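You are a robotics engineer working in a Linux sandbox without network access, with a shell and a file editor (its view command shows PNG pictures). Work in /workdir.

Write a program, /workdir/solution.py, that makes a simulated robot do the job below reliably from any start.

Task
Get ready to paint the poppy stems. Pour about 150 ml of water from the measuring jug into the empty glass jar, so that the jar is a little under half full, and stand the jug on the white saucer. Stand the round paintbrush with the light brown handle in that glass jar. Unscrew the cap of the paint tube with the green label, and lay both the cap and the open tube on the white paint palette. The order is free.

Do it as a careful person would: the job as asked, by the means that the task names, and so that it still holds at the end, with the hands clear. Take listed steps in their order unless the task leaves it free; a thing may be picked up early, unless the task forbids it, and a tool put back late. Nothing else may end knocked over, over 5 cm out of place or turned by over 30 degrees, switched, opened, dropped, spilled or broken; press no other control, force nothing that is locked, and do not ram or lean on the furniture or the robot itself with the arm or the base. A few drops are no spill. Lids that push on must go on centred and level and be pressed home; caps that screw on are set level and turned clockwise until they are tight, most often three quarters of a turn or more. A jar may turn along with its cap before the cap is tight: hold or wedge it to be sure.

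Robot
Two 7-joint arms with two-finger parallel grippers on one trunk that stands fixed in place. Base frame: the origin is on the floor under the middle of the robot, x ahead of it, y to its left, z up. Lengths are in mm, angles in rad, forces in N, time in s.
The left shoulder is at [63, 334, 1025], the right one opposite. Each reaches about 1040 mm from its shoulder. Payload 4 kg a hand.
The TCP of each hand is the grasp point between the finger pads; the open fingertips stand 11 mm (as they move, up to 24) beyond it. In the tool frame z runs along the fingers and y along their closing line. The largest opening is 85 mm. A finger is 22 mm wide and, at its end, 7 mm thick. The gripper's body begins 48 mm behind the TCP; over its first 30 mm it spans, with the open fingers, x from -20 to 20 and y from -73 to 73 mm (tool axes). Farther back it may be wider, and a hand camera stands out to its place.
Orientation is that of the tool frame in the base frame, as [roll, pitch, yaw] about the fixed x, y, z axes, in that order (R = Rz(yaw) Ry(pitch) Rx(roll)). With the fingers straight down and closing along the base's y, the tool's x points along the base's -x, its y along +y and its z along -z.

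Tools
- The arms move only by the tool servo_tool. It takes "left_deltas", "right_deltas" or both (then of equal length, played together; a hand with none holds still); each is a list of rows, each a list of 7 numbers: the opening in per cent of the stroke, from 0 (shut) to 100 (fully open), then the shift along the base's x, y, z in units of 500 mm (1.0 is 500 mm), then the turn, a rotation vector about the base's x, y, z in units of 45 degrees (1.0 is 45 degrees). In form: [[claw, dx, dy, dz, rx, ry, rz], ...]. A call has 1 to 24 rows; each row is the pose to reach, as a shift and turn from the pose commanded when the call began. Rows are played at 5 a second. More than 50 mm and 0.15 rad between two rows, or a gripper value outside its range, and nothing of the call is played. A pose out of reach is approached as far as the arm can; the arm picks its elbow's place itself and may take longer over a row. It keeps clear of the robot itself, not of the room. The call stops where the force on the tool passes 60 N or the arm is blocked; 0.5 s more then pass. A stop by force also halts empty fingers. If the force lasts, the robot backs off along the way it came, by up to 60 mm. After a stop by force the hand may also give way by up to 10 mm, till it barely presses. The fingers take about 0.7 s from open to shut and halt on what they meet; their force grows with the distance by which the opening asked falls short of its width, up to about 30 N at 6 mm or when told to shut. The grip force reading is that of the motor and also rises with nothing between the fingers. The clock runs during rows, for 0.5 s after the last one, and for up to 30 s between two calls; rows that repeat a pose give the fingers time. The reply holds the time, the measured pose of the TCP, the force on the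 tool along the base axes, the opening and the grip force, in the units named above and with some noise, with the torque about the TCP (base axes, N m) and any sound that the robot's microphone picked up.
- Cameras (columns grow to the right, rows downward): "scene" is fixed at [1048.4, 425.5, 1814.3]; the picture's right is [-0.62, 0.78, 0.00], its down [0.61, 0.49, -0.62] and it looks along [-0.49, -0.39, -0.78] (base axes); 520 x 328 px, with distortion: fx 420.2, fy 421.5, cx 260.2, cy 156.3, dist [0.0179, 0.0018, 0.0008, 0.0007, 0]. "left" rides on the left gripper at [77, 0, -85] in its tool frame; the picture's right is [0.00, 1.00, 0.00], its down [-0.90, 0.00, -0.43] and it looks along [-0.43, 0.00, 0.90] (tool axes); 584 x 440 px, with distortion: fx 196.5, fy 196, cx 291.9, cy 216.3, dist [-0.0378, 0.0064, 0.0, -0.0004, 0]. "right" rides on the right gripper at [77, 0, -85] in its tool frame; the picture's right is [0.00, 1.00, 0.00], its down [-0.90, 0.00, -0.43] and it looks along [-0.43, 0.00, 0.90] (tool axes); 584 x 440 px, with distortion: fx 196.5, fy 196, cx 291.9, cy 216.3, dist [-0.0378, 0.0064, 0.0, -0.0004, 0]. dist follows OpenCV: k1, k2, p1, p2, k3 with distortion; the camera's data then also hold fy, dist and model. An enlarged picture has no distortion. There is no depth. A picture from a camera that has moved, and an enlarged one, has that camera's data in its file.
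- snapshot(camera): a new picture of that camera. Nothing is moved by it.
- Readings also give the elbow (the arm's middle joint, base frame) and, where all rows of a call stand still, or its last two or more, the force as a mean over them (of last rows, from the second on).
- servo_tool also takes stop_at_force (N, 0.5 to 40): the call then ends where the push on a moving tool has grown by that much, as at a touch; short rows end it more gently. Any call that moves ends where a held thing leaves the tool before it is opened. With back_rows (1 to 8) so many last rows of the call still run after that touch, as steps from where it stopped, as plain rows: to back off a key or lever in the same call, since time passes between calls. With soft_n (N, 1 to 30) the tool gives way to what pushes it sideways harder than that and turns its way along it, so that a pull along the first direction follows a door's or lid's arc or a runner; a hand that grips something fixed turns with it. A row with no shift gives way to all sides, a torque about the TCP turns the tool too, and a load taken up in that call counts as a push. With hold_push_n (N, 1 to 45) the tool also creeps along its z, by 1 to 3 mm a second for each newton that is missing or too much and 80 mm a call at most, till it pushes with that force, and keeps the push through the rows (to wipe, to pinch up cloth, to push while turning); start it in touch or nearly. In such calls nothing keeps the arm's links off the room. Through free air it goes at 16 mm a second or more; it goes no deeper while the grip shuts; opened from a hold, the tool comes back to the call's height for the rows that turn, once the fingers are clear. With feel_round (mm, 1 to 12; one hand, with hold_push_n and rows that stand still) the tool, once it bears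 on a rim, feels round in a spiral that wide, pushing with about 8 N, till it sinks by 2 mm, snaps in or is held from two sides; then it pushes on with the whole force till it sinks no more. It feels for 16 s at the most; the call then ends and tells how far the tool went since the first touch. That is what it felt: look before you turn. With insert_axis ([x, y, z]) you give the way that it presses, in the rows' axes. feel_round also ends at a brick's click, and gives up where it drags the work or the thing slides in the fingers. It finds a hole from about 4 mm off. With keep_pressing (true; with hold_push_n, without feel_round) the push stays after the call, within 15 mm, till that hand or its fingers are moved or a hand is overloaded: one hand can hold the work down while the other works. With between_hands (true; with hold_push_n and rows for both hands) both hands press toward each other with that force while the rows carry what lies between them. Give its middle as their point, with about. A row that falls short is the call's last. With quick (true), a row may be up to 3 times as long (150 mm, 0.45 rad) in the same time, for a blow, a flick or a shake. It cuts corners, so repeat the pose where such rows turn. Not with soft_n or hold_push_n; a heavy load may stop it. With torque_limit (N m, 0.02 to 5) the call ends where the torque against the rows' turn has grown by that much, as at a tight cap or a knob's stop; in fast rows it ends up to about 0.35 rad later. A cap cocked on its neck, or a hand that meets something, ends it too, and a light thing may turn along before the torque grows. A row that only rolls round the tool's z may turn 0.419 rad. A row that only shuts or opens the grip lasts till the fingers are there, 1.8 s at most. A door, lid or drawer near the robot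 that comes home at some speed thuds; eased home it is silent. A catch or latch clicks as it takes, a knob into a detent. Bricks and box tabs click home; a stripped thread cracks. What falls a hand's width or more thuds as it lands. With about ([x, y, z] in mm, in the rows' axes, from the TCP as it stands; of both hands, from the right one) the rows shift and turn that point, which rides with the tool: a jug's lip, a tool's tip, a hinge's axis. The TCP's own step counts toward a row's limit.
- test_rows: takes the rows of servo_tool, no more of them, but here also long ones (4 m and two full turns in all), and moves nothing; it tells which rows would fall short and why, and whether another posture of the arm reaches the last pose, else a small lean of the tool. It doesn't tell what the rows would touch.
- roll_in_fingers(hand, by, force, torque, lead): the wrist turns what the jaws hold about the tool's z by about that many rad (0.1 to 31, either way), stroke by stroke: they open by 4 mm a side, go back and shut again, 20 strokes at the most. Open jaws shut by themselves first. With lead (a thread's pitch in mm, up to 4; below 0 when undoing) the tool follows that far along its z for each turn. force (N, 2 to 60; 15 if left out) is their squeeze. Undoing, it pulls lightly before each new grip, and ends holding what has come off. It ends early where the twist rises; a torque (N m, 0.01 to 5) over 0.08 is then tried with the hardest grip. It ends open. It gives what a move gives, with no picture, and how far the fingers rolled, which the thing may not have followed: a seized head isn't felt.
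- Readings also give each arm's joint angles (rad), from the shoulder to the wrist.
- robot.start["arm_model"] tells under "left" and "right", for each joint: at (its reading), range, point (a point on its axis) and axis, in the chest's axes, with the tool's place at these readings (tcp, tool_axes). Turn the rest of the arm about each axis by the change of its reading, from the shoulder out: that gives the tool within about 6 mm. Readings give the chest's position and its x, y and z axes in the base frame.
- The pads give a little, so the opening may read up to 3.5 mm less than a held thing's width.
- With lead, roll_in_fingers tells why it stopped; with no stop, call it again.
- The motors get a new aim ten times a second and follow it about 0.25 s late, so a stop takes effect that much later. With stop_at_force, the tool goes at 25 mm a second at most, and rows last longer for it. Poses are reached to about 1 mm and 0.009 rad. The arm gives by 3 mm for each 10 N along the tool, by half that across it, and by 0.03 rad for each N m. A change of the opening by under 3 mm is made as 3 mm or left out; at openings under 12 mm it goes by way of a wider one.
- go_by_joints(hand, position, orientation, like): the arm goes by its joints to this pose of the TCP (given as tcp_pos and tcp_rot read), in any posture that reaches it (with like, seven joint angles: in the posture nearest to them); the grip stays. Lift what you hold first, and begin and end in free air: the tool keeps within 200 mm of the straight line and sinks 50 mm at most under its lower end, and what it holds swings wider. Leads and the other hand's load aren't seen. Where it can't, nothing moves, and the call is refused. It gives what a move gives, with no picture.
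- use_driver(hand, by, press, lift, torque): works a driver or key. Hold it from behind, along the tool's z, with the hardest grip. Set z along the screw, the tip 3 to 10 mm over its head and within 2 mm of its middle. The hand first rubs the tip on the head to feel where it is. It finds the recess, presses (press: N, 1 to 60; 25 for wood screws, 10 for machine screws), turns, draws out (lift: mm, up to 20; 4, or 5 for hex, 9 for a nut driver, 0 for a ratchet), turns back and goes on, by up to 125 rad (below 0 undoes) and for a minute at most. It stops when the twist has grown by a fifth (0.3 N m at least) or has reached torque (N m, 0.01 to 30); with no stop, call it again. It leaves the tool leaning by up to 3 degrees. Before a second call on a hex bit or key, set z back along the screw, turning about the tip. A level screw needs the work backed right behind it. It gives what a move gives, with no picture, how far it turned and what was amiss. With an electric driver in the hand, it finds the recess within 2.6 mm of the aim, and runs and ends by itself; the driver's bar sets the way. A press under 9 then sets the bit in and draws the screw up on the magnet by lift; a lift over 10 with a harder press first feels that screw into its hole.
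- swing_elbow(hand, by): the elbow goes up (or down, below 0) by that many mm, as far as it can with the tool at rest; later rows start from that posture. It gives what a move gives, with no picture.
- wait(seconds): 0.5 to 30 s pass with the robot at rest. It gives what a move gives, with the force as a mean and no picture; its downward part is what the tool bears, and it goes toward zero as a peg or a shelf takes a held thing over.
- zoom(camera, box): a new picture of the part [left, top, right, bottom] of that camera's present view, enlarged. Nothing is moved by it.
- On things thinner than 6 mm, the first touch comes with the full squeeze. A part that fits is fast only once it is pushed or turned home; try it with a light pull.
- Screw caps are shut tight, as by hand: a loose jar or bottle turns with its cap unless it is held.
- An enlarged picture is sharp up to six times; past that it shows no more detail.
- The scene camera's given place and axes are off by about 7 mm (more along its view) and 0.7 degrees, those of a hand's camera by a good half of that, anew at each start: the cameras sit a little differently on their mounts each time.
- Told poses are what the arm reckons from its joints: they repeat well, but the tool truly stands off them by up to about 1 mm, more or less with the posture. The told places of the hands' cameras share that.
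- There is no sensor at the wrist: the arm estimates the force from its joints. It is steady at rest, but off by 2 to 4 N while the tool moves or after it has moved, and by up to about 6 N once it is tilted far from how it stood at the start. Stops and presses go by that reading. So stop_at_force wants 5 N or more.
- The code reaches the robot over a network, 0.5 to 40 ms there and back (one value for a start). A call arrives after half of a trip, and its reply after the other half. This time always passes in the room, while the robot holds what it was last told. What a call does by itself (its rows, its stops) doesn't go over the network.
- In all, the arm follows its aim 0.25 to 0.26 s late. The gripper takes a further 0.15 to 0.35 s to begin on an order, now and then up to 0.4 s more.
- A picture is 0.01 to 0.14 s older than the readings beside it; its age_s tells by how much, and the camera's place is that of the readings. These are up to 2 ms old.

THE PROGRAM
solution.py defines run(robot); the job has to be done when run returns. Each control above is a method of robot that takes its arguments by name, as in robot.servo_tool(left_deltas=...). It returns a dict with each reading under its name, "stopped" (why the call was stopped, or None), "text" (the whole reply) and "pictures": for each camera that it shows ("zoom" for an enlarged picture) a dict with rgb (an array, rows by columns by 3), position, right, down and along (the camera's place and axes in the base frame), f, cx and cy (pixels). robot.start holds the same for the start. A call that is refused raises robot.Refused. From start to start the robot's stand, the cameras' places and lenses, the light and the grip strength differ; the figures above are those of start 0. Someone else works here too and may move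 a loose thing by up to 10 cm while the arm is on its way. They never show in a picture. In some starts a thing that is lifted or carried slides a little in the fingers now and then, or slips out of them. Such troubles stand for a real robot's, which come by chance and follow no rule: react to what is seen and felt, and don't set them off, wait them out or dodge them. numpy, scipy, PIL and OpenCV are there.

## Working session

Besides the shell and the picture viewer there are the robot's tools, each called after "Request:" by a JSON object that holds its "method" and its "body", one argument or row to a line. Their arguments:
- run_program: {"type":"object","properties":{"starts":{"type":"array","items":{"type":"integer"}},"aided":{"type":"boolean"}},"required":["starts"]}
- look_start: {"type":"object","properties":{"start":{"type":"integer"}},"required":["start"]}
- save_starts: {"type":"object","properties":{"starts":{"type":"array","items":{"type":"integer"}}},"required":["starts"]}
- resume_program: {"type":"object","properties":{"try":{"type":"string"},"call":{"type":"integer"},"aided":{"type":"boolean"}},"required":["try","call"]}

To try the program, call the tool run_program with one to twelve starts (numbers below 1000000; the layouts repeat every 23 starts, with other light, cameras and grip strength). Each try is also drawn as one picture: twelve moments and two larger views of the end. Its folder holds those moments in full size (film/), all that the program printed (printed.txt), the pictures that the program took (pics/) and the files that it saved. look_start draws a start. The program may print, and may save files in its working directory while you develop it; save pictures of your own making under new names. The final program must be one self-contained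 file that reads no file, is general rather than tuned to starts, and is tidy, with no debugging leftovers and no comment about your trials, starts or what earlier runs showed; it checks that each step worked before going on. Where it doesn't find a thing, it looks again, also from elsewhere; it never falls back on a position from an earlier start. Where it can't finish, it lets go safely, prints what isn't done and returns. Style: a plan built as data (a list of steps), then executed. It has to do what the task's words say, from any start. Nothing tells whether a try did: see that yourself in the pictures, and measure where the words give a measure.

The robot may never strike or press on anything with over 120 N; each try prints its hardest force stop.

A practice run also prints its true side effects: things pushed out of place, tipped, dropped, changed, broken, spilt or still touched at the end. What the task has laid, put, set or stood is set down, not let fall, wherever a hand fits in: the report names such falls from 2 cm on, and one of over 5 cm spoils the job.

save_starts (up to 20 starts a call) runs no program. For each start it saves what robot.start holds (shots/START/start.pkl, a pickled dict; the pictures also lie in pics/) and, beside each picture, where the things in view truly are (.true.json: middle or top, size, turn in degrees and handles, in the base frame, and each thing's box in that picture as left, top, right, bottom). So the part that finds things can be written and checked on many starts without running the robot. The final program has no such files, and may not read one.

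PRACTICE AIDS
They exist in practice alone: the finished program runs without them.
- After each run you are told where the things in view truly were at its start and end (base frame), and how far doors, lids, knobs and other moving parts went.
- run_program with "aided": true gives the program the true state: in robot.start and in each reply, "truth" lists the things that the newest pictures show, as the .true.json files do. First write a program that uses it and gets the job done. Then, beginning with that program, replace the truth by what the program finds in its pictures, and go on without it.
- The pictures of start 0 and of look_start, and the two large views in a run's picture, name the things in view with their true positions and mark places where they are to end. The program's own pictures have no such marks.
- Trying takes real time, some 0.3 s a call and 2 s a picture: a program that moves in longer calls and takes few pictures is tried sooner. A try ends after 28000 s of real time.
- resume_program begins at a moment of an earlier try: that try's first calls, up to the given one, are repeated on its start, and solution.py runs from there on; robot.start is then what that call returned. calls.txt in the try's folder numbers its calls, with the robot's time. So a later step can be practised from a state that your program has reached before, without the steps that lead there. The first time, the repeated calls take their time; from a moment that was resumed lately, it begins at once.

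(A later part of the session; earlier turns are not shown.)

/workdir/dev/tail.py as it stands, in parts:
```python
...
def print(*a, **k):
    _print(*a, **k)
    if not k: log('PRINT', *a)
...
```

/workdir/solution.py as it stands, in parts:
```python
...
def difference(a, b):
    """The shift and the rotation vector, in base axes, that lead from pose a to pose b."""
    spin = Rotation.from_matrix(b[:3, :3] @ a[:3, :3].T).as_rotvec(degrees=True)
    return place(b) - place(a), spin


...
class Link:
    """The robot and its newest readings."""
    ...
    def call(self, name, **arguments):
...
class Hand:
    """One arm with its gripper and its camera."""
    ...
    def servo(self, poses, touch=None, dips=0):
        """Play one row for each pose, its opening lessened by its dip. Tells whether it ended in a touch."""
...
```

```bash
cd /workdir && sed -n 930,1385p solution.py
```

```text
        hand.release(opening, support)
        hand.shift(80 * Z, speed=80)


# ---------------------------------------------------------------- the steps: looking round

def look_round(studio):
    views = studio.first_views
    if views:
        studio.offset = 20 * heading(azimuth(studio.offset) + 135)
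    for hand in (studio.left, studio.right):
        views[hand], middle = studio.survey(hand)
        hand.mount_error, table = calibrate(views[hand], middle)
    studio.table = table
    for thing in (studio.jug, studio.jar, studio.saucer, studio.tube, studio.brush, studio.palette):
        hand = studio.left if thing is studio.palette else studio.right
        for score, guess in locate(views[hand], thing.shape, table)[:1]:
            if score > thing.shape.least / 2:
                thing.at = guess


def find_saucer(studio):
    studio.find(studio.saucer, studio.right)


# ---------------------------------------------------------------- the steps: water

WANTED = 150
FILL_DOUBT = 40       # by how much the jug's fill may be misjudged
POUR_TOWARD, WATCH_TOWARD = 100, (-35, -55)
CARRY_HEIGHT = 36
# One finger goes inside the jug's wall, the other outside its handle.
JUG_GRASP, JUG_GAP = hand_down((-77.5, 0, 112), -90), 49


def take_jug(studio):
    hand, jug = studio.right, studio.jug
    if hand.has(jug):
        return
    put_back(studio, hand)
    studio.rest(studio.left)
    studio.find(studio.jar, hand)
    view = studio.find(jug, hand)
    jug.at = JUG_TOP.best(view, jug.at @ turn(np.arange(0, 360, 1.5)[:, None] * Z), 2)
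    if studio.in_jug is None:
        studio.in_jug = jug_volume(jug_level(view, jug.at))
    level = level_in_jug(studio.in_jug)
    jug.shape = jug_shape(level)
    jug.at = fit([(view, jug.shape)], jug.at, jug.shape.spread(1.5))
    grasp = studio.reach_for(jug, hand, JUG_GRASP, 66, 110, jug_from_handle(level))
    if hand.move(grasp, speed=25, touch=10):
        raise Failed("a finger met the jug's rim")
    hand.grip(0)
    if abs(hand.gap - JUG_GAP) > 3:
        raise Failed(f"the fingers closed to {hand.gap} mm, not on the jug's wall and handle")
    studio.lift(hand, jug, CARRY_HEIGHT)
    follow_jug(hand)


def follow_jug(hand):
    """See how the jug hangs in the fingers; if it hangs low and could be set down, it has to be taken anew."""
    view = hand.look(carry(hand.held, JUG_HEIGHT * Z), 400)
    hand.follow([(view, jug_from(hand.seen_from(hand.held)))], (1.5, 1, 4, 1.5, 1.5, 1), slides=(0, 10, 20, 30))
    if inverse(hand.hold)[2, 3] > JUG_GRASP[2, 3] + 14 and hand.held[2, 2] > 0.95:
        hand.secure = False
        raise Failed("the jug has slid down in the fingers")


def carry_jug(studio, goal):
    """Move the upright jug to the goal pose; it goes over the jar only if it can't pass it."""
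    hand = studio.right
    start = hand.held
    shift, spin = difference(start, goal)
    shares = np.linspace(0, 1, int(max(np.linalg.norm(shift) / 14, np.linalg.norm(spin) / 4)) + 3)
    way = [pose(place(start) + s * shift) @ turn(s * spin) @ pose(axes=start[:3, :3])
           for s in shares ** 2 * (3 - 2 * shares)]
    room = min(apart(carry(jug, point), place(studio.jar.at)) - radius
               for jug in way for point, radius in ((0 * X, 54), (-90 * X, 15)))
    rise = (JAR_HEIGHT + 15 - CARRY_HEIGHT) * Z * (room < JAR_RADIUS + 5)
    if rise.any():
        hand.shift(rise, speed=60)
    hand.servo([pose(rise) @ jug @ inverse(hand.hold) for jug in way])
    hand.move(goal @ inverse(hand.hold), speed=60)
    hand.check_load()


def pouring(studio, tilt):
    """The jug's pose at this tilt: its lip comes over the jar's mouth and sinks as it tilts."""
    ahead = np.interp(tilt, [0, 30, 48], [-52, -30, -8])
    over = np.interp(tilt, [0, 30, 48, 60], [JUG_HEIGHT + CARRY_HEIGHT - JAR_HEIGHT, 47, 26, 18])
    return (pose(place(studio.jar.at)) @ turn(POUR_TOWARD * Z) @ pose((ahead, 0, JAR_HEIGHT + over))
            @ turn(tilt * Y) @ pose((-JUG_SPOUT, 0, -JUG_HEIGHT)))


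def tilt_jug(studio, end, speed):
    hand = studio.right
    start = np.degrees(np.arccos(min(1, hand.held[2, 2])))
    tilts = np.linspace(start, end, int(abs(end - start) / speed / ROW_TIME) + 2)[1:]
    hand.servo([pouring(studio, tilt) @ inverse(hand.hold) for tilt in tilts])


def watch_jar(studio, height=50, distance=260, toward=WATCH_TOWARD[0]):
    """Put the left camera where it sees the jar from the side; tell whether the jar is still there."""
    hand = studio.left
    studio.travel(hand, hand.facing(place(studio.jar.at) + height * Z, distance, toward, 52, toward))
    return sees_jar(studio, hand)


def sees_jar(studio, hand):
    return studio.still_there(studio.jar, hand, jar_from(hand.seen_from(studio.jar.at)), within=9)


def bring_jug_to_jar(studio):
    if not watch_jar(studio):
        studio.find(studio.jar, studio.left)
    carry_jug(studio, pouring(studio, 0))
    if not watch_jar(studio):
        raise Failed("the jar is not seen in front of the jug")
    follow_jug(studio.right)


def read_jar(studio):
    """Note how much water the jar holds; only a little may pass unseen."""
    for toward in WATCH_TOWARD:
        if not watch_jar(studio, toward=toward):
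            raise Failed("the jar is no longer under the jug's lip")
        level = jar_level(studio.left.picture(JAR, studio.jar.at), studio.jar.at)
        if level is not None:
            studio.in_jar = jar_volume(level)
        if level is not None or studio.in_jar < 50:
            return
    raise Failed("no water is seen in the jar")


def pour(studio):
    """Pour in small portions, and read the level in the jar after each."""
    total = studio.in_jug + studio.in_jar
    kept = studio.in_jug + FILL_DOUBT     # what the jug should hold after a portion
    try:
        tilt_jug(studio, tilt_to_retain(kept + 110), 10)
        for _ in range(10):
            read_jar(studio)
            if studio.in_jar > WANTED - 7:
                return
            follow_jug(studio.right)
            kept -= min(0.8 * (WANTED - studio.in_jar) + 2, 50)
            tilt = tilt_to_retain(kept)
            tilt_jug(studio, tilt, 3)
            studio.link.call("wait", seconds=2.5)
            tilt_jug(studio, tilt - 4, 4)
            studio.link.call("wait", seconds=1.5)
            studio.in_jar = max(studio.in_jar, total - kept - FILL_DOUBT)
        raise Failed(f"the jar holds only {studio.in_jar:.0f} ml")
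    finally:
        studio.in_jug = total - studio.in_jar
        studio.jug.shape = jug_shape(level_in_jug(studio.in_jug))
        tilt_jug(studio, 0, 10)


def stand_jug(studio):
    hand, saucer = studio.right, studio.saucer
    studio.rest(studio.left)
    follow_jug(hand)
    for toward in (-45, -25, -5):
        over = pose(place(saucer.at) + CARRY_HEIGHT * Z) @ turn(toward * Z)
        if hand.postures(over @ inverse(hand.hold)):
            break
    carry_jug(studio, over)
    if not studio.still_there(saucer, hand, saucer_from(hand.seen_from(saucer.at)), share=1, within=8):
        put_back(studio, hand)
        studio.find(saucer, hand)
        raise Failed("the saucer was not under the jug")
    studio.set_down(hand, CARRY_HEIGHT - SAUCER_FLOOR, studio.table + SAUCER_FLOOR, 66)


def check_jug(studio):
    studio.find(studio.jug, studio.right)
    if apart(place(studio.jug.at), place(studio.saucer.at)) > 15:
        raise Failed("the jug does not stand in the middle of the saucer")


# ---------------------------------------------------------------- the steps: tube and cap

TUBE_LEAN, TUBE_WIDTH = 20, 20
TUBE_GRASP = hand_down((15, 0, TUBE_AXIS), 0, TUBE_LEAN, 0) @ pose(-19 * Z)
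GENTLE = 3.9, 6.2     # the squeeze, in N, that holds the tube and presses no paint out
CAP_DEPTH = 18.5      # from the TCP to the middle of the held cap
CAP_SEAT = frame((TUBE_CAP, 0, 8.3), (-1, 0, -0.05), Z)     # the cap's middle, with z into the tube


def take_tube(studio):
    hand, tube = studio.right, studio.tube
    if hand.has(tube):
        return
    put_back(studio, hand)
    studio.rest(studio.left)
    studio.find(tube, hand)
    studio.reach_for(tube, hand, TUBE_GRASP, 32, 70)
    studio.feel_down(hand, tube, TUBE_GRASP, doubt=7 + abs(tube.at[2, 3] - studio.table))
    hand.pinch(TUBE_WIDTH, *GENTLE)
    studio.lift(hand, tube, 40)


def unscrew_cap(studio):
    left, right = studio.left, studio.right
    at_cap = lambda back: right.held @ CAP_SEAT @ pose(-(CAP_DEPTH + back) * Z)
    studio.travel(right, hand_down((520, 0, studio.table + 190), 90, 32 + TUBE_LEAN, 90))
    right.check_load()
    left.grip(30)
    studio.travel(left, at_cap(130))
    left.move(at_cap(30))
    sightings = [(right.look(carry(right.held, (5, 0, 9)), 130), TUBE),
                 (left.look(place(right.held @ CAP_SEAT), 70), TUBE_END)]
    right.follow(sightings, (3.5, 1.2, 3.5, 1.5, 3.5, 1.5), slack=4.5)
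    left.move(at_cap(20), speed=50)
    if left.move(at_cap(0), speed=20, touch=7):
        raise Failed("a finger met the tube on the way to the cap")
    for _ in range(3):
        studio.link.call("roll_in_fingers", hand="left", by=-14, force=12, lead=-1.5)
        if left.gap < 14:
            break
    if not 9 < left.gap < 14:
        raise Failed(f"the fingers stand at {left.gap} mm, not on a cap that has come off")
    left.opening, studio.cap.at = 0, studio.tube.at
    left.take(studio.cap, frame((CAP_DEPTH + 5) * Z, -Z, X))
    with suppress(Failed):      # the readings tell afterwards which hand holds what
        left.shift(-75 * left.pose[:3, 2], speed=40)
        left.move(at_cap(140))
    if not right.holds():
        return_tube(studio)
        raise Failed("the tube went along with its cap")
    studio.tube.shape = OPEN_TUBE


def return_tube(studio):
    """Lay the closed tube, which the left hand has by its cap, back; it folds flat as its tail lands."""
    left, right = studio.left, studio.right
    right.load = None
    studio.rest(right)
    studio.travel(left, pose(55 * Z) @ studio.tube.at @ CAP_SEAT @ turn(-35 * Y) @ pose(-CAP_DEPTH * Z))
    studio.set_down(left, 55, studio.table, 30)


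def mixing_spot(studio, across, area=0):
    """A point on one of the palette's two mixing areas; 0 is the one farther from the robot."""
    spots = [carry(studio.palette.at, (across, y, PALETTE_FLOOR)) for y in (58, -58)]
    return sorted(spots, key=lambda spot: -spot[0])[area]


def find_cap(studio):
    """A cap that is not where it was let go may lie any way up; it is told by being new on the table."""
    hand, cap = studio.left, studio.cap
    if cap.at is not None:
        studio.above(hand, place(cap.at), CAP.distance)
        if studio.still_there(cap, hand, share=1, within=8):
            return
    point = newcomer(studio.first_views[hand], *studio.survey(hand))
    if point is None:
        raise Failed("the cap was not found")
    cap.at = pose(np.r_[point[:2], studio.table + 7])


def take_cap(studio):
    hand, cap = studio.left, studio.cap
    if hand.has(cap):
        return
    cap.at = None
    find_cap(studio)
    grasp = hand_down(FINGERTIPS * Z, azimuth(place(cap.at) - hand.arm.shoulder))
    hand.grip(32)
    studio.travel(hand, pose(35 * Z) @ cap.at @ grasp)
    studio.feel_down(hand, cap, grasp, doubt=12)
    hand.grip(0)
    if not 9 < hand.gap < 16:
        raise Failed(f"the fingers closed to {hand.gap} mm, not on the cap")
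    studio.lift(hand, cap, 40)


def lay_on_palette(studio, hand, target, opening):
    studio.travel(hand, pose(110 * Z) @ target)
    if not studio.still_there(studio.palette, hand, share=0.5, within=15):
        raise Failed("the palette is no longer where it was")
    hand.move(pose(16 * Z) @ target, speed=60)
    studio.set_down(hand, 16, studio.table + PALETTE_FLOOR, opening)


def lay_cap(studio):
    studio.find(studio.palette, studio.left)
    lay_on_palette(studio, studio.left, hand_down(mixing_spot(studio, -35) + (CAP_DEPTH + 5) * Z, 0), 26)


def check_on_palette(studio, thing):
    studio.find(studio.palette, studio.left)
    across, along, _ = carry(inverse(studio.palette.at), place(thing.at))
    if abs(across) > 100 or abs(along) > 140:
        raise Failed(f"the {thing.name} does not lie on the palette")


def check_cap(studio):
    find_cap(studio)
    check_on_palette(studio, studio.cap)


def lay_tube(studio):
    hand = studio.right
    if apart(place(hand.pose), place(studio.palette.at)) < 250:
        studio.rest(hand)
    studio.find(studio.palette, studio.left)
    studio.rest(studio.left)
    spot = mixing_spot(studio, 58)
    outward = azimuth(spot - hand.arm.shoulder)
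    target = hand_down(spot + 10 * heading(outward) + 8.5 * Z, outward, 30, outward) @ pose(-19 * Z)
    lay_on_palette(studio, hand, target, 32)


def check_tube(studio):
    studio.rest(studio.right)
    studio.find(studio.tube, studio.left)
    check_on_palette(studio, studio.tube)


# ---------------------------------------------------------------- the steps: brush

BRUSH_GRASP = hand_down((-58, 0, FINGERTIPS), 180)
BRUSH_LEAN, BRUSH_TOWARD = 27, 60


def take_brush(studio):
    hand, brush = studio.right, studio.brush
    if hand.has(brush):
        return
    put_back(studio, hand)
    studio.rest(studio.left)
    studio.find(brush, hand)
    studio.reach_for(brush, hand, BRUSH_GRASP, 24, 70)
    studio.feel_down(hand, brush, BRUSH_GRASP)
    hand.grip(0)
    if not 2 < hand.gap < 8:
        raise Failed(f"the fingers closed to {hand.gap} mm, not on the brush's handle")
    studio.lift(hand, brush, 40)


def leaning(studio, toward, lean, tip):
    """The brush's pose over or in the jar; the tip is given by how far back and how high it is."""
    return (pose(place(studio.jar.at)) @ turn(np.multiply.outer(toward + 180, Z)) @ pose((tip[0], 0, tip[1]))
            @ turn((90 - lean) * Y) @ pose((-BRUSH_HALF, 0, -BRUSH_AXIS)))


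def stand_brush(studio):
    hand, eye = studio.right, studio.left
    holding = lambda *tip: leaning(studio, BRUSH_TOWARD, BRUSH_LEAN, tip) @ inverse(hand.hold)
    studio.rest(eye)
    studio.find(studio.jar, hand)
    studio.travel(hand, holding(0, JAR_HEIGHT + 25), hanging=60)
    watch_jar(studio, 150, 330)
    hand.follow([(eye.look(place(hand.held), 260), brush_from(eye.seen_from(hand.held)))],
                (3.5, 0, 3.5, 0, 3.5, 0), slides=(0, 10))
    hand.move(holding(0, JAR_HEIGHT + 10), speed=50)
    if not sees_jar(studio, eye):
        raise Failed("the jar is not seen under the brush")
    hand.move(holding(8, 75), speed=50)
    hand.move(holding(22, 20), speed=50)
    hand.move(holding(28, 5), speed=15, touch=6)
    hand.release(26, studio.table)
    hand.shift(-70 * hand.pose[:3, 2], speed=70)


def check_brush(studio):
    hand = studio.right
    studio.rest(studio.left)
    studio.find(studio.jar, hand)
    view = hand.look(place(studio.jar.at) + JAR_HEIGHT * Z, 200)
    tried = leaning(studio, np.arange(0, 360, 2), 32, (31, 5))
    found = fit([(view, BRUSH)], BRUSH.best(view, tried, 2.5), (2, 3, 2, 0, 2, 3))
    if BRUSH.score(view, found) < 0.3:
        raise Failed("the brush is not seen in the jar")


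# ---------------------------------------------------------------- the steps: letting go

def put_back(studio, hand):
    """Set what the hand still holds down where it was taken from; a jug that hangs loose, where it is."""
    thing = hand.load
    if thing is None:
        return
    if thing is not studio.jug:
        studio.travel(hand, pose(CARRY_HEIGHT * Z) @ thing.at @ inverse(hand.hold))
    elif hand.secure:
        carry_jug(studio, pose(CARRY_HEIGHT * Z) @ thing.at)
    studio.set_down(hand, CARRY_HEIGHT + 10, thing.at[2, 3], hand.gap + 16)


def clear_hands(studio):
    for hand in (studio.right, studio.left):
        put_back(studio, hand)
        studio.rest(hand)


# ---------------------------------------------------------------- the plan

ATTEMPTS = 6


@dataclass(frozen=True)
class Job:
    """Steps toward one goal. If one fails they begin again; what is still held isn't taken anew."""
    goal: str
    steps: tuple
    check: tuple = ()     # looks that show the goal to hold; they are repeated at the end
    needs: tuple = ()     # the goals that have to be reached first


LOOKED, OPENED = "the table is looked over", "the green tube is open"
PLAN = [
    Job(LOOKED, (look_round,)),
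    Job("the saucer is found", (find_saucer,), needs=(LOOKED,)),
    Job("150 ml of water are in the jar", (take_jug, bring_jug_to_jar, pour), needs=(LOOKED,)),
    Job("the jug stands on the saucer", (take_jug, stand_jug), (check_jug,), (LOOKED, "the saucer is found")),
    Job(OPENED, (take_tube, unscrew_cap), needs=(LOOKED,)),
    Job("the cap is on the palette", (take_cap, lay_cap), (check_cap,), (OPENED,)),
    Job("the open tube is on the palette", (take_tube, lay_tube), (check_tube,), (OPENED,)),
    Job("the brush stands in the jar", (take_brush, stand_brush), (check_brush,), (LOOKED,)),
]
CLOSING = Job("the hands are clear", (clear_hands,))


def attempt(steps, studio):
    """Run the steps, and tell whether all of them worked; a fit that has no solution raises a ValueError."""
    try:
        for step in steps:
            step(studio)
        return True
    except (Failed, ValueError) as trouble:
        print(f"{step.__name__}: {trouble}")
    try:
        studio.recover()
    except Failed as trouble:
        print(f"recover: {trouble}")
    return False


def carry_out(job, studio):
    return any(attempt(job.steps + job.check, studio) for _ in range(ATTEMPTS))


def run(robot):
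    studio, missed = Studio(robot), []
    for job in PLAN:
        if set(job.needs) & set(missed) or not carry_out(job, studio):
            missed.append(job.goal)
    for job in PLAN[:-1]:
        if job.goal not in missed and not attempt(job.check, studio) and not carry_out(job, studio):
            missed.append(job.goal)
    if not carry_out(CLOSING, studio):
        missed.append(CLOSING.goal)
    print("Not done: " + "; ".join(missed) if missed else "All done.")
```

```bash
cd /workdir && cat dev/x_grip.py && cat dev/gs.py && cat dev/mk.sh && sed -n 108,122p runs/055_start79135/calls.txt | cut -c1-220
```

```text
def run(robot):
    link = Link(robot); out = open('log.txt', 'w')
    h = Hand.__new__(Hand); h.link, h.side = link, 'right'; h.opening = h.gap
    grasp = h.pose; zeros = 0
    def go(rises, asks):
        h.opening = 0
        try: h.servo([pose(z * Z) @ grasp for z in rises], dips=[-a for a in asks])
        except Failed as e: print('#', e, file=out)
    for name, n in PROTO:
        for k in range(n):
            go([4] * 3, [26] * 3); t0 = link.readings['t']; r = ''
            for asks in name:
                go(np.linspace(3, 0, len(asks)) if asks is name[0] else [0.0] * len(asks), asks)
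                r += f"{link.readings['t'] - t0:.1f}s {h.gap}/{h.squeeze} "; t0 = link.readings['t']
            print(name, r, file=out, flush=True)
            zeros = zeros + 1 if h.squeeze < 0.5 else 0
            if zeros >= 4:
                go([4] * 3, [26] * 3); go([0] * 3, [26] * 3); go([0] * 3, [17] * 3); zeros = 0
                if h.gap < 18.5: print('CRUSHED', h.gap, h.squeeze, file=out, flush=True); return
import sys,glob,re,collections
import numpy as np
d=sys.argv[1] if len(sys.argv)>1 else sorted(glob.glob('/workdir/runs/*'))[-1]
L=open(d+'/log.txt').read().strip().split('\n'); P=collections.OrderedDict()
for l in L:
    if l.startswith('#'): print(l); continue
    if l.startswith('CRUSH'): print(l, L[-6:-1]); continue
    n,r=l.rsplit(']',1); P.setdefault(n+']',[]).append([float(x) for x in re.findall(r'[\d.]+',r)])
for n,R in P.items():
    R=np.array(R); q=R[:,-1]
    print(n,'n',len(R),'in window %.0f%%'%(100*np.mean((q>=3.9)&(q<=6.2))),'hist',np.histogram(q,[0,1,2,3,3.9,5,6.2,7,8,9,11,14,99])[0],'dur',dict(collections.Counter(R[:,-3].tolist())),'gap',dict(collections.Counter(R[:,-2].tolist())))
cd /workdir; cat src/*.py > solution.py; [ "$1" = final ] || cat dev/tail.py >> solution.py; python3 -m py_compile solution.py; wc -l solution.py
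108 254.8 s go_by_joints
109 256.6 s servo_tool
110 256.6 s zoom
111 258.0 s servo_tool
112 260.0 s servo_tool
113 262.6 s servo_tool
114 263.6 s servo_tool
115 264.7 s servo_tool
116 266.9 s servo_tool
117 268.1 s servo_tool
118 269.9 s servo_tool
119 271.1 s servo_tool
120 273.0 s servo_tool
121 274.1 s servo_tool
122 276.0 s servo_tool
```

```bash
cd /workdir && cat > dev/x_roll.py <<'EOF'


def run(robot):
    link = Link(robot); out = open('log.txt', 'w')
    h = Hand.__new__(Hand); h.link, h.side = link, 'right'; h.opening = h.gap
    grasp = h.pose
    for kw in (dict(by=-0.1, force=5, lead=-0.5), dict(by=-0.1, force=5, lead=-1.5), dict(by=0.1, force=5), dict(by=-0.2, force=4, lead=-1.5)):
        h.opening = 26
        h.servo([grasp] * 3)
        t0 = link.readings['t']
        try:
            r = link.call('roll_in_fingers', hand='right', **kw)
            print(kw, round(r['t'] - t0, 1), h.gap, h.squeeze, np.round(difference(grasp, h.pose), 1).tolist(), r['stopped'], r['text'][:300].replace('\n', ' | '), file=out, flush=True)
            h.opening = h.gap
            h.servo([h.pose] * 4)
            print('  after hold', h.gap, h.squeeze, file=out, flush=True)
        except Failed as e:
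            print(kw, e, file=out, flush=True)
EOF
cat src/*.py dev/x_roll.py > solution.py && python3 -m py_compile solution.py
```

```text
(no output)
```

Request:
{"method": "resume_program", "body": {
  "try": "055_start79135",
  "call": 114
}}

```text
start 79135: the program ran to its end; ended at 294 s after 12 calls; force stops 0; side effects: tube green broken; picture: runs/062_start79135/film.png
truly, at the start (base frame, mm): measuring jug middle [530.0, -295.0, 822.0], turned -90.0 degrees; glass jar middle [590.0, -160.0, 802.0], turned -90.0 degrees; saucer middle [730.0, -410.0, 760.0], turned -90.0 degrees; round paintbrush middle [528.0, -26.0, 769.0], turned 168.0 degrees; sap green paint tube middle [461.0, -143.0, 757.0], turned 1.0 degrees; paint palette middle [467.0, 366.0, 765.0], turned -84.0 degrees; poppy page middle [539.0, 69.0, 765.0], turned to -0.0 degrees (shut 0.0, open 160.0); sketchbook middle [533.0, 80.0, 761.0], turned -61.0 degrees; palette lid middle [466.0, 362.0, 754.0], turned -84.0 degrees; tube cap middle [460.0, -104.0, 759.0], turned 1.0 degrees; terracotta water pot middle [695.0, 280.0, 795.0], turned -90.0 degrees; violet paint tube middle [712.0, 175.0, 760.0], turned 6.0 degrees; tube cap middle [709.0, 213.0, 762.0], turned 6.0 degrees; cobalt blue paint tube middle [739.0, 178.0, 765.0], turned -41.0 degrees; mauve paint tube middle [748.0, 155.0, 767.0], turned -51.0 degrees
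truly, at the end (base frame, mm): measuring jug middle [717.0, -400.0, 834.0], turned 137.0 degrees; glass jar middle [590.0, -160.0, 802.0], turned -90.0 degrees; saucer middle [729.0, -411.0, 760.0], turned -89.0 degrees; round paintbrush middle [528.0, -26.0, 769.0], turned 168.0 degrees; sap green paint tube middle [464.0, -142.0, 757.0], turned 11.0 degrees; paint palette middle [467.0, 366.0, 765.0], turned -84.0 degrees; tube cap middle [457.0, -105.0, 759.0], turned 11.0 degrees; poppy page middle [539.0, 69.0, 765.0], turned to -0.0 degrees (shut 0.0, open 160.0); sketchbook middle [533.0, 80.0, 761.0], turned -61.0 degrees; poppy study card middle [700.0, -230.0, 750.0], turned -86.0 degrees; palette lid middle [466.0, 362.0, 754.0], turned -84.0 degrees; deep yellow paint tube middle [757.0, 77.0, 755.0], turned -75.0 degrees; orange paint tube middle [737.0, 105.0, 754.0], turned -82.0 degrees; lemon yellow paint tube middle [752.0, 94.0, 757.0], turned -80.0 degrees; blank watercolour card middle [830.0, -240.0, 750.0], turned -93.0 degrees; tube cap middle [754.0, 133.0, 760.0], turned 97.0 degrees
truly, parts that move: poppy page turns from 0 (shut) to 160 (open) degrees: -0 at the start, -0 to -0 on the way, -0 at the end
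```

```bash
cd /workdir && cat runs/062_start79135/log.txt | cut -c1-520; bash dev/mk.sh final
```

```text
{'by': -0.1, 'force': 5, 'lead': -0.5} 4.8 15.2 0.1 [[-0.1, 0.0, 0.2], [0.1, -1.9, 5.3]] None t: 269.9 | left_tcp_pos: [440.8, 435.1, 1099.8] | left_tcp_rot: [3.141, 0.001, 2.098] | left_force: [0.2, -1.1, 0.0] | left_mean force: [0.2, -1.05, -0.04] | left_torque: [0.35, 0.18, -0.24] | left_finger_gap: 85.2 | left_finger_force: 0.0 | left_joint angles: [-0.201, 0.194, 0.093, 1.468, -0.019, 1.48, -1.805] | lef
  after hold 15.2 0.2
{'by': -0.1, 'force': 5, 'lead': -1.5} 5.1 15.6 0.1 [[0.2, -0.7, -0.1], [-0.3, -2.0, 5.8]] None t: 277.5 | left_tcp_pos: [440.7, 435.1, 1099.8] | left_tcp_rot: [3.141, 0.001, 2.098] | left_force: [0.6, -0.7, -0.1] | left_mean force: [0.62, -0.73, -0.07] | left_torque: [0.31, 0.19, -0.28] | left_finger_gap: 85.2 | left_finger_force: 0.1 | left_joint angles: [-0.201, 0.194, 0.093, 1.468, -0.019, 1.48, -1.805] | l
  after hold 15.6 0.0
{'by': 0.1, 'force': 5} 5.1 15.2 0.1 [[-0.7, 0.7, 0.0], [-0.0, 1.8, -5.7]] None t: 285.1 | left_tcp_pos: [440.8, 435.1, 1099.8] | left_tcp_rot: [3.141, 0.001, 2.098] | left_force: [0.4, -0.6, 0.0] | left_mean force: [0.4, -0.5, 0.0] | left_torque: [0.26, 0.14, -0.24] | left_finger_gap: 85.2 | left_finger_force: 0.0 | left_joint angles: [-0.201, 0.194, 0.093, 1.468, -0.019, 1.48, -1.805] | left_e
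  after hold 15.2 0.3
{'by': -0.2, 'force': 4, 'lead': -1.5} 5.4 15.2 0.0 [[0.8, -0.2, 0.3], [0.2, -3.8, 10.9]] None t: 293.0 | left_tcp_pos: [440.7, 435.1, 1099.8] | left_tcp_rot: [3.141, 0.001, 2.098] | left_force: [0.4, -1.4, 0.1] | left_mean force: [0.42, -1.16, 0.04] | left_torque: [0.37, 0.11, -0.26] | left_finger_gap: 85.2 | left_finger_force: 0.1 | left_joint angles: [-0.201, 0.194, 0.093, 1.468, -0.019, 1.48, -1.805] | lef
  after hold 15.2 0.1
1385 solution.py
```

```bash
cd /workdir && cmp solution.py dev/final_v2.py && echo same; cat dev/vol.py | head -40; cat runs/055_start13579/printed.txt; ls runs/055_start13579 runs/055_start13579/pics | head -70
```

```text
same
def jug_r(h): return 47.6+0.0615*h
def jug_volume(h):
    z=np.linspace(2.5,h,50); return np.trapezoid(np.pi*jug_r(z)**2,z)/1000
def retained(tilt,lip=69.):
    t=np.radians(tilt); z=np.linspace(2.5,145,200); r=jug_r(z)
    edge=np.clip((lip-(145-z)/np.tan(t))/r,-1,1)
    return np.trapezoid(r*r*(np.arccos(edge)-edge*np.sqrt(1-edge**2)),z)/1000
All done.
runs/055_start13579:
calls.txt
film
film.png
pics
printed.txt
solution.py

runs/055_start13579/pics:
000_left.json
000_left.png
000_right.json
000_right.png
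000_scene.json
000_scene.png
005_zoom.json
005_zoom.png
007_zoom.json
007_zoom.png
010_zoom.json
010_zoom.png
012_zoom.json
012_zoom.png
016_zoom.json
016_zoom.png
019_zoom.json
019_zoom.png
021_zoom.json
021_zoom.png
024_zoom.json
024_zoom.png
027_zoom.json
027_zoom.png
030_zoom.json
030_zoom.png
032_zoom.json
032_zoom.png
034_zoom.json
034_zoom.png
038_zoom.json
038_zoom.png
044_zoom.json
044_zoom.png
048_zoom.json
048_zoom.png
051_zoom.json
051_zoom.png
052_zoom.json
052_zoom.png
056_zoom.json
056_zoom.png
057_zoom.json
057_zoom.png
058_zoom.json
058_zoom.png
064_zoom.json
064_zoom.png
065_zoom.json
065_zoom.png
066_zoom.json
066_zoom.png
072_zoom.json
072_zoom.png
073_zoom.json
073_zoom.png
074_zoom.json
074_zoom.png
080_zoom.json
080_zoom.png
081_zoom.json
```

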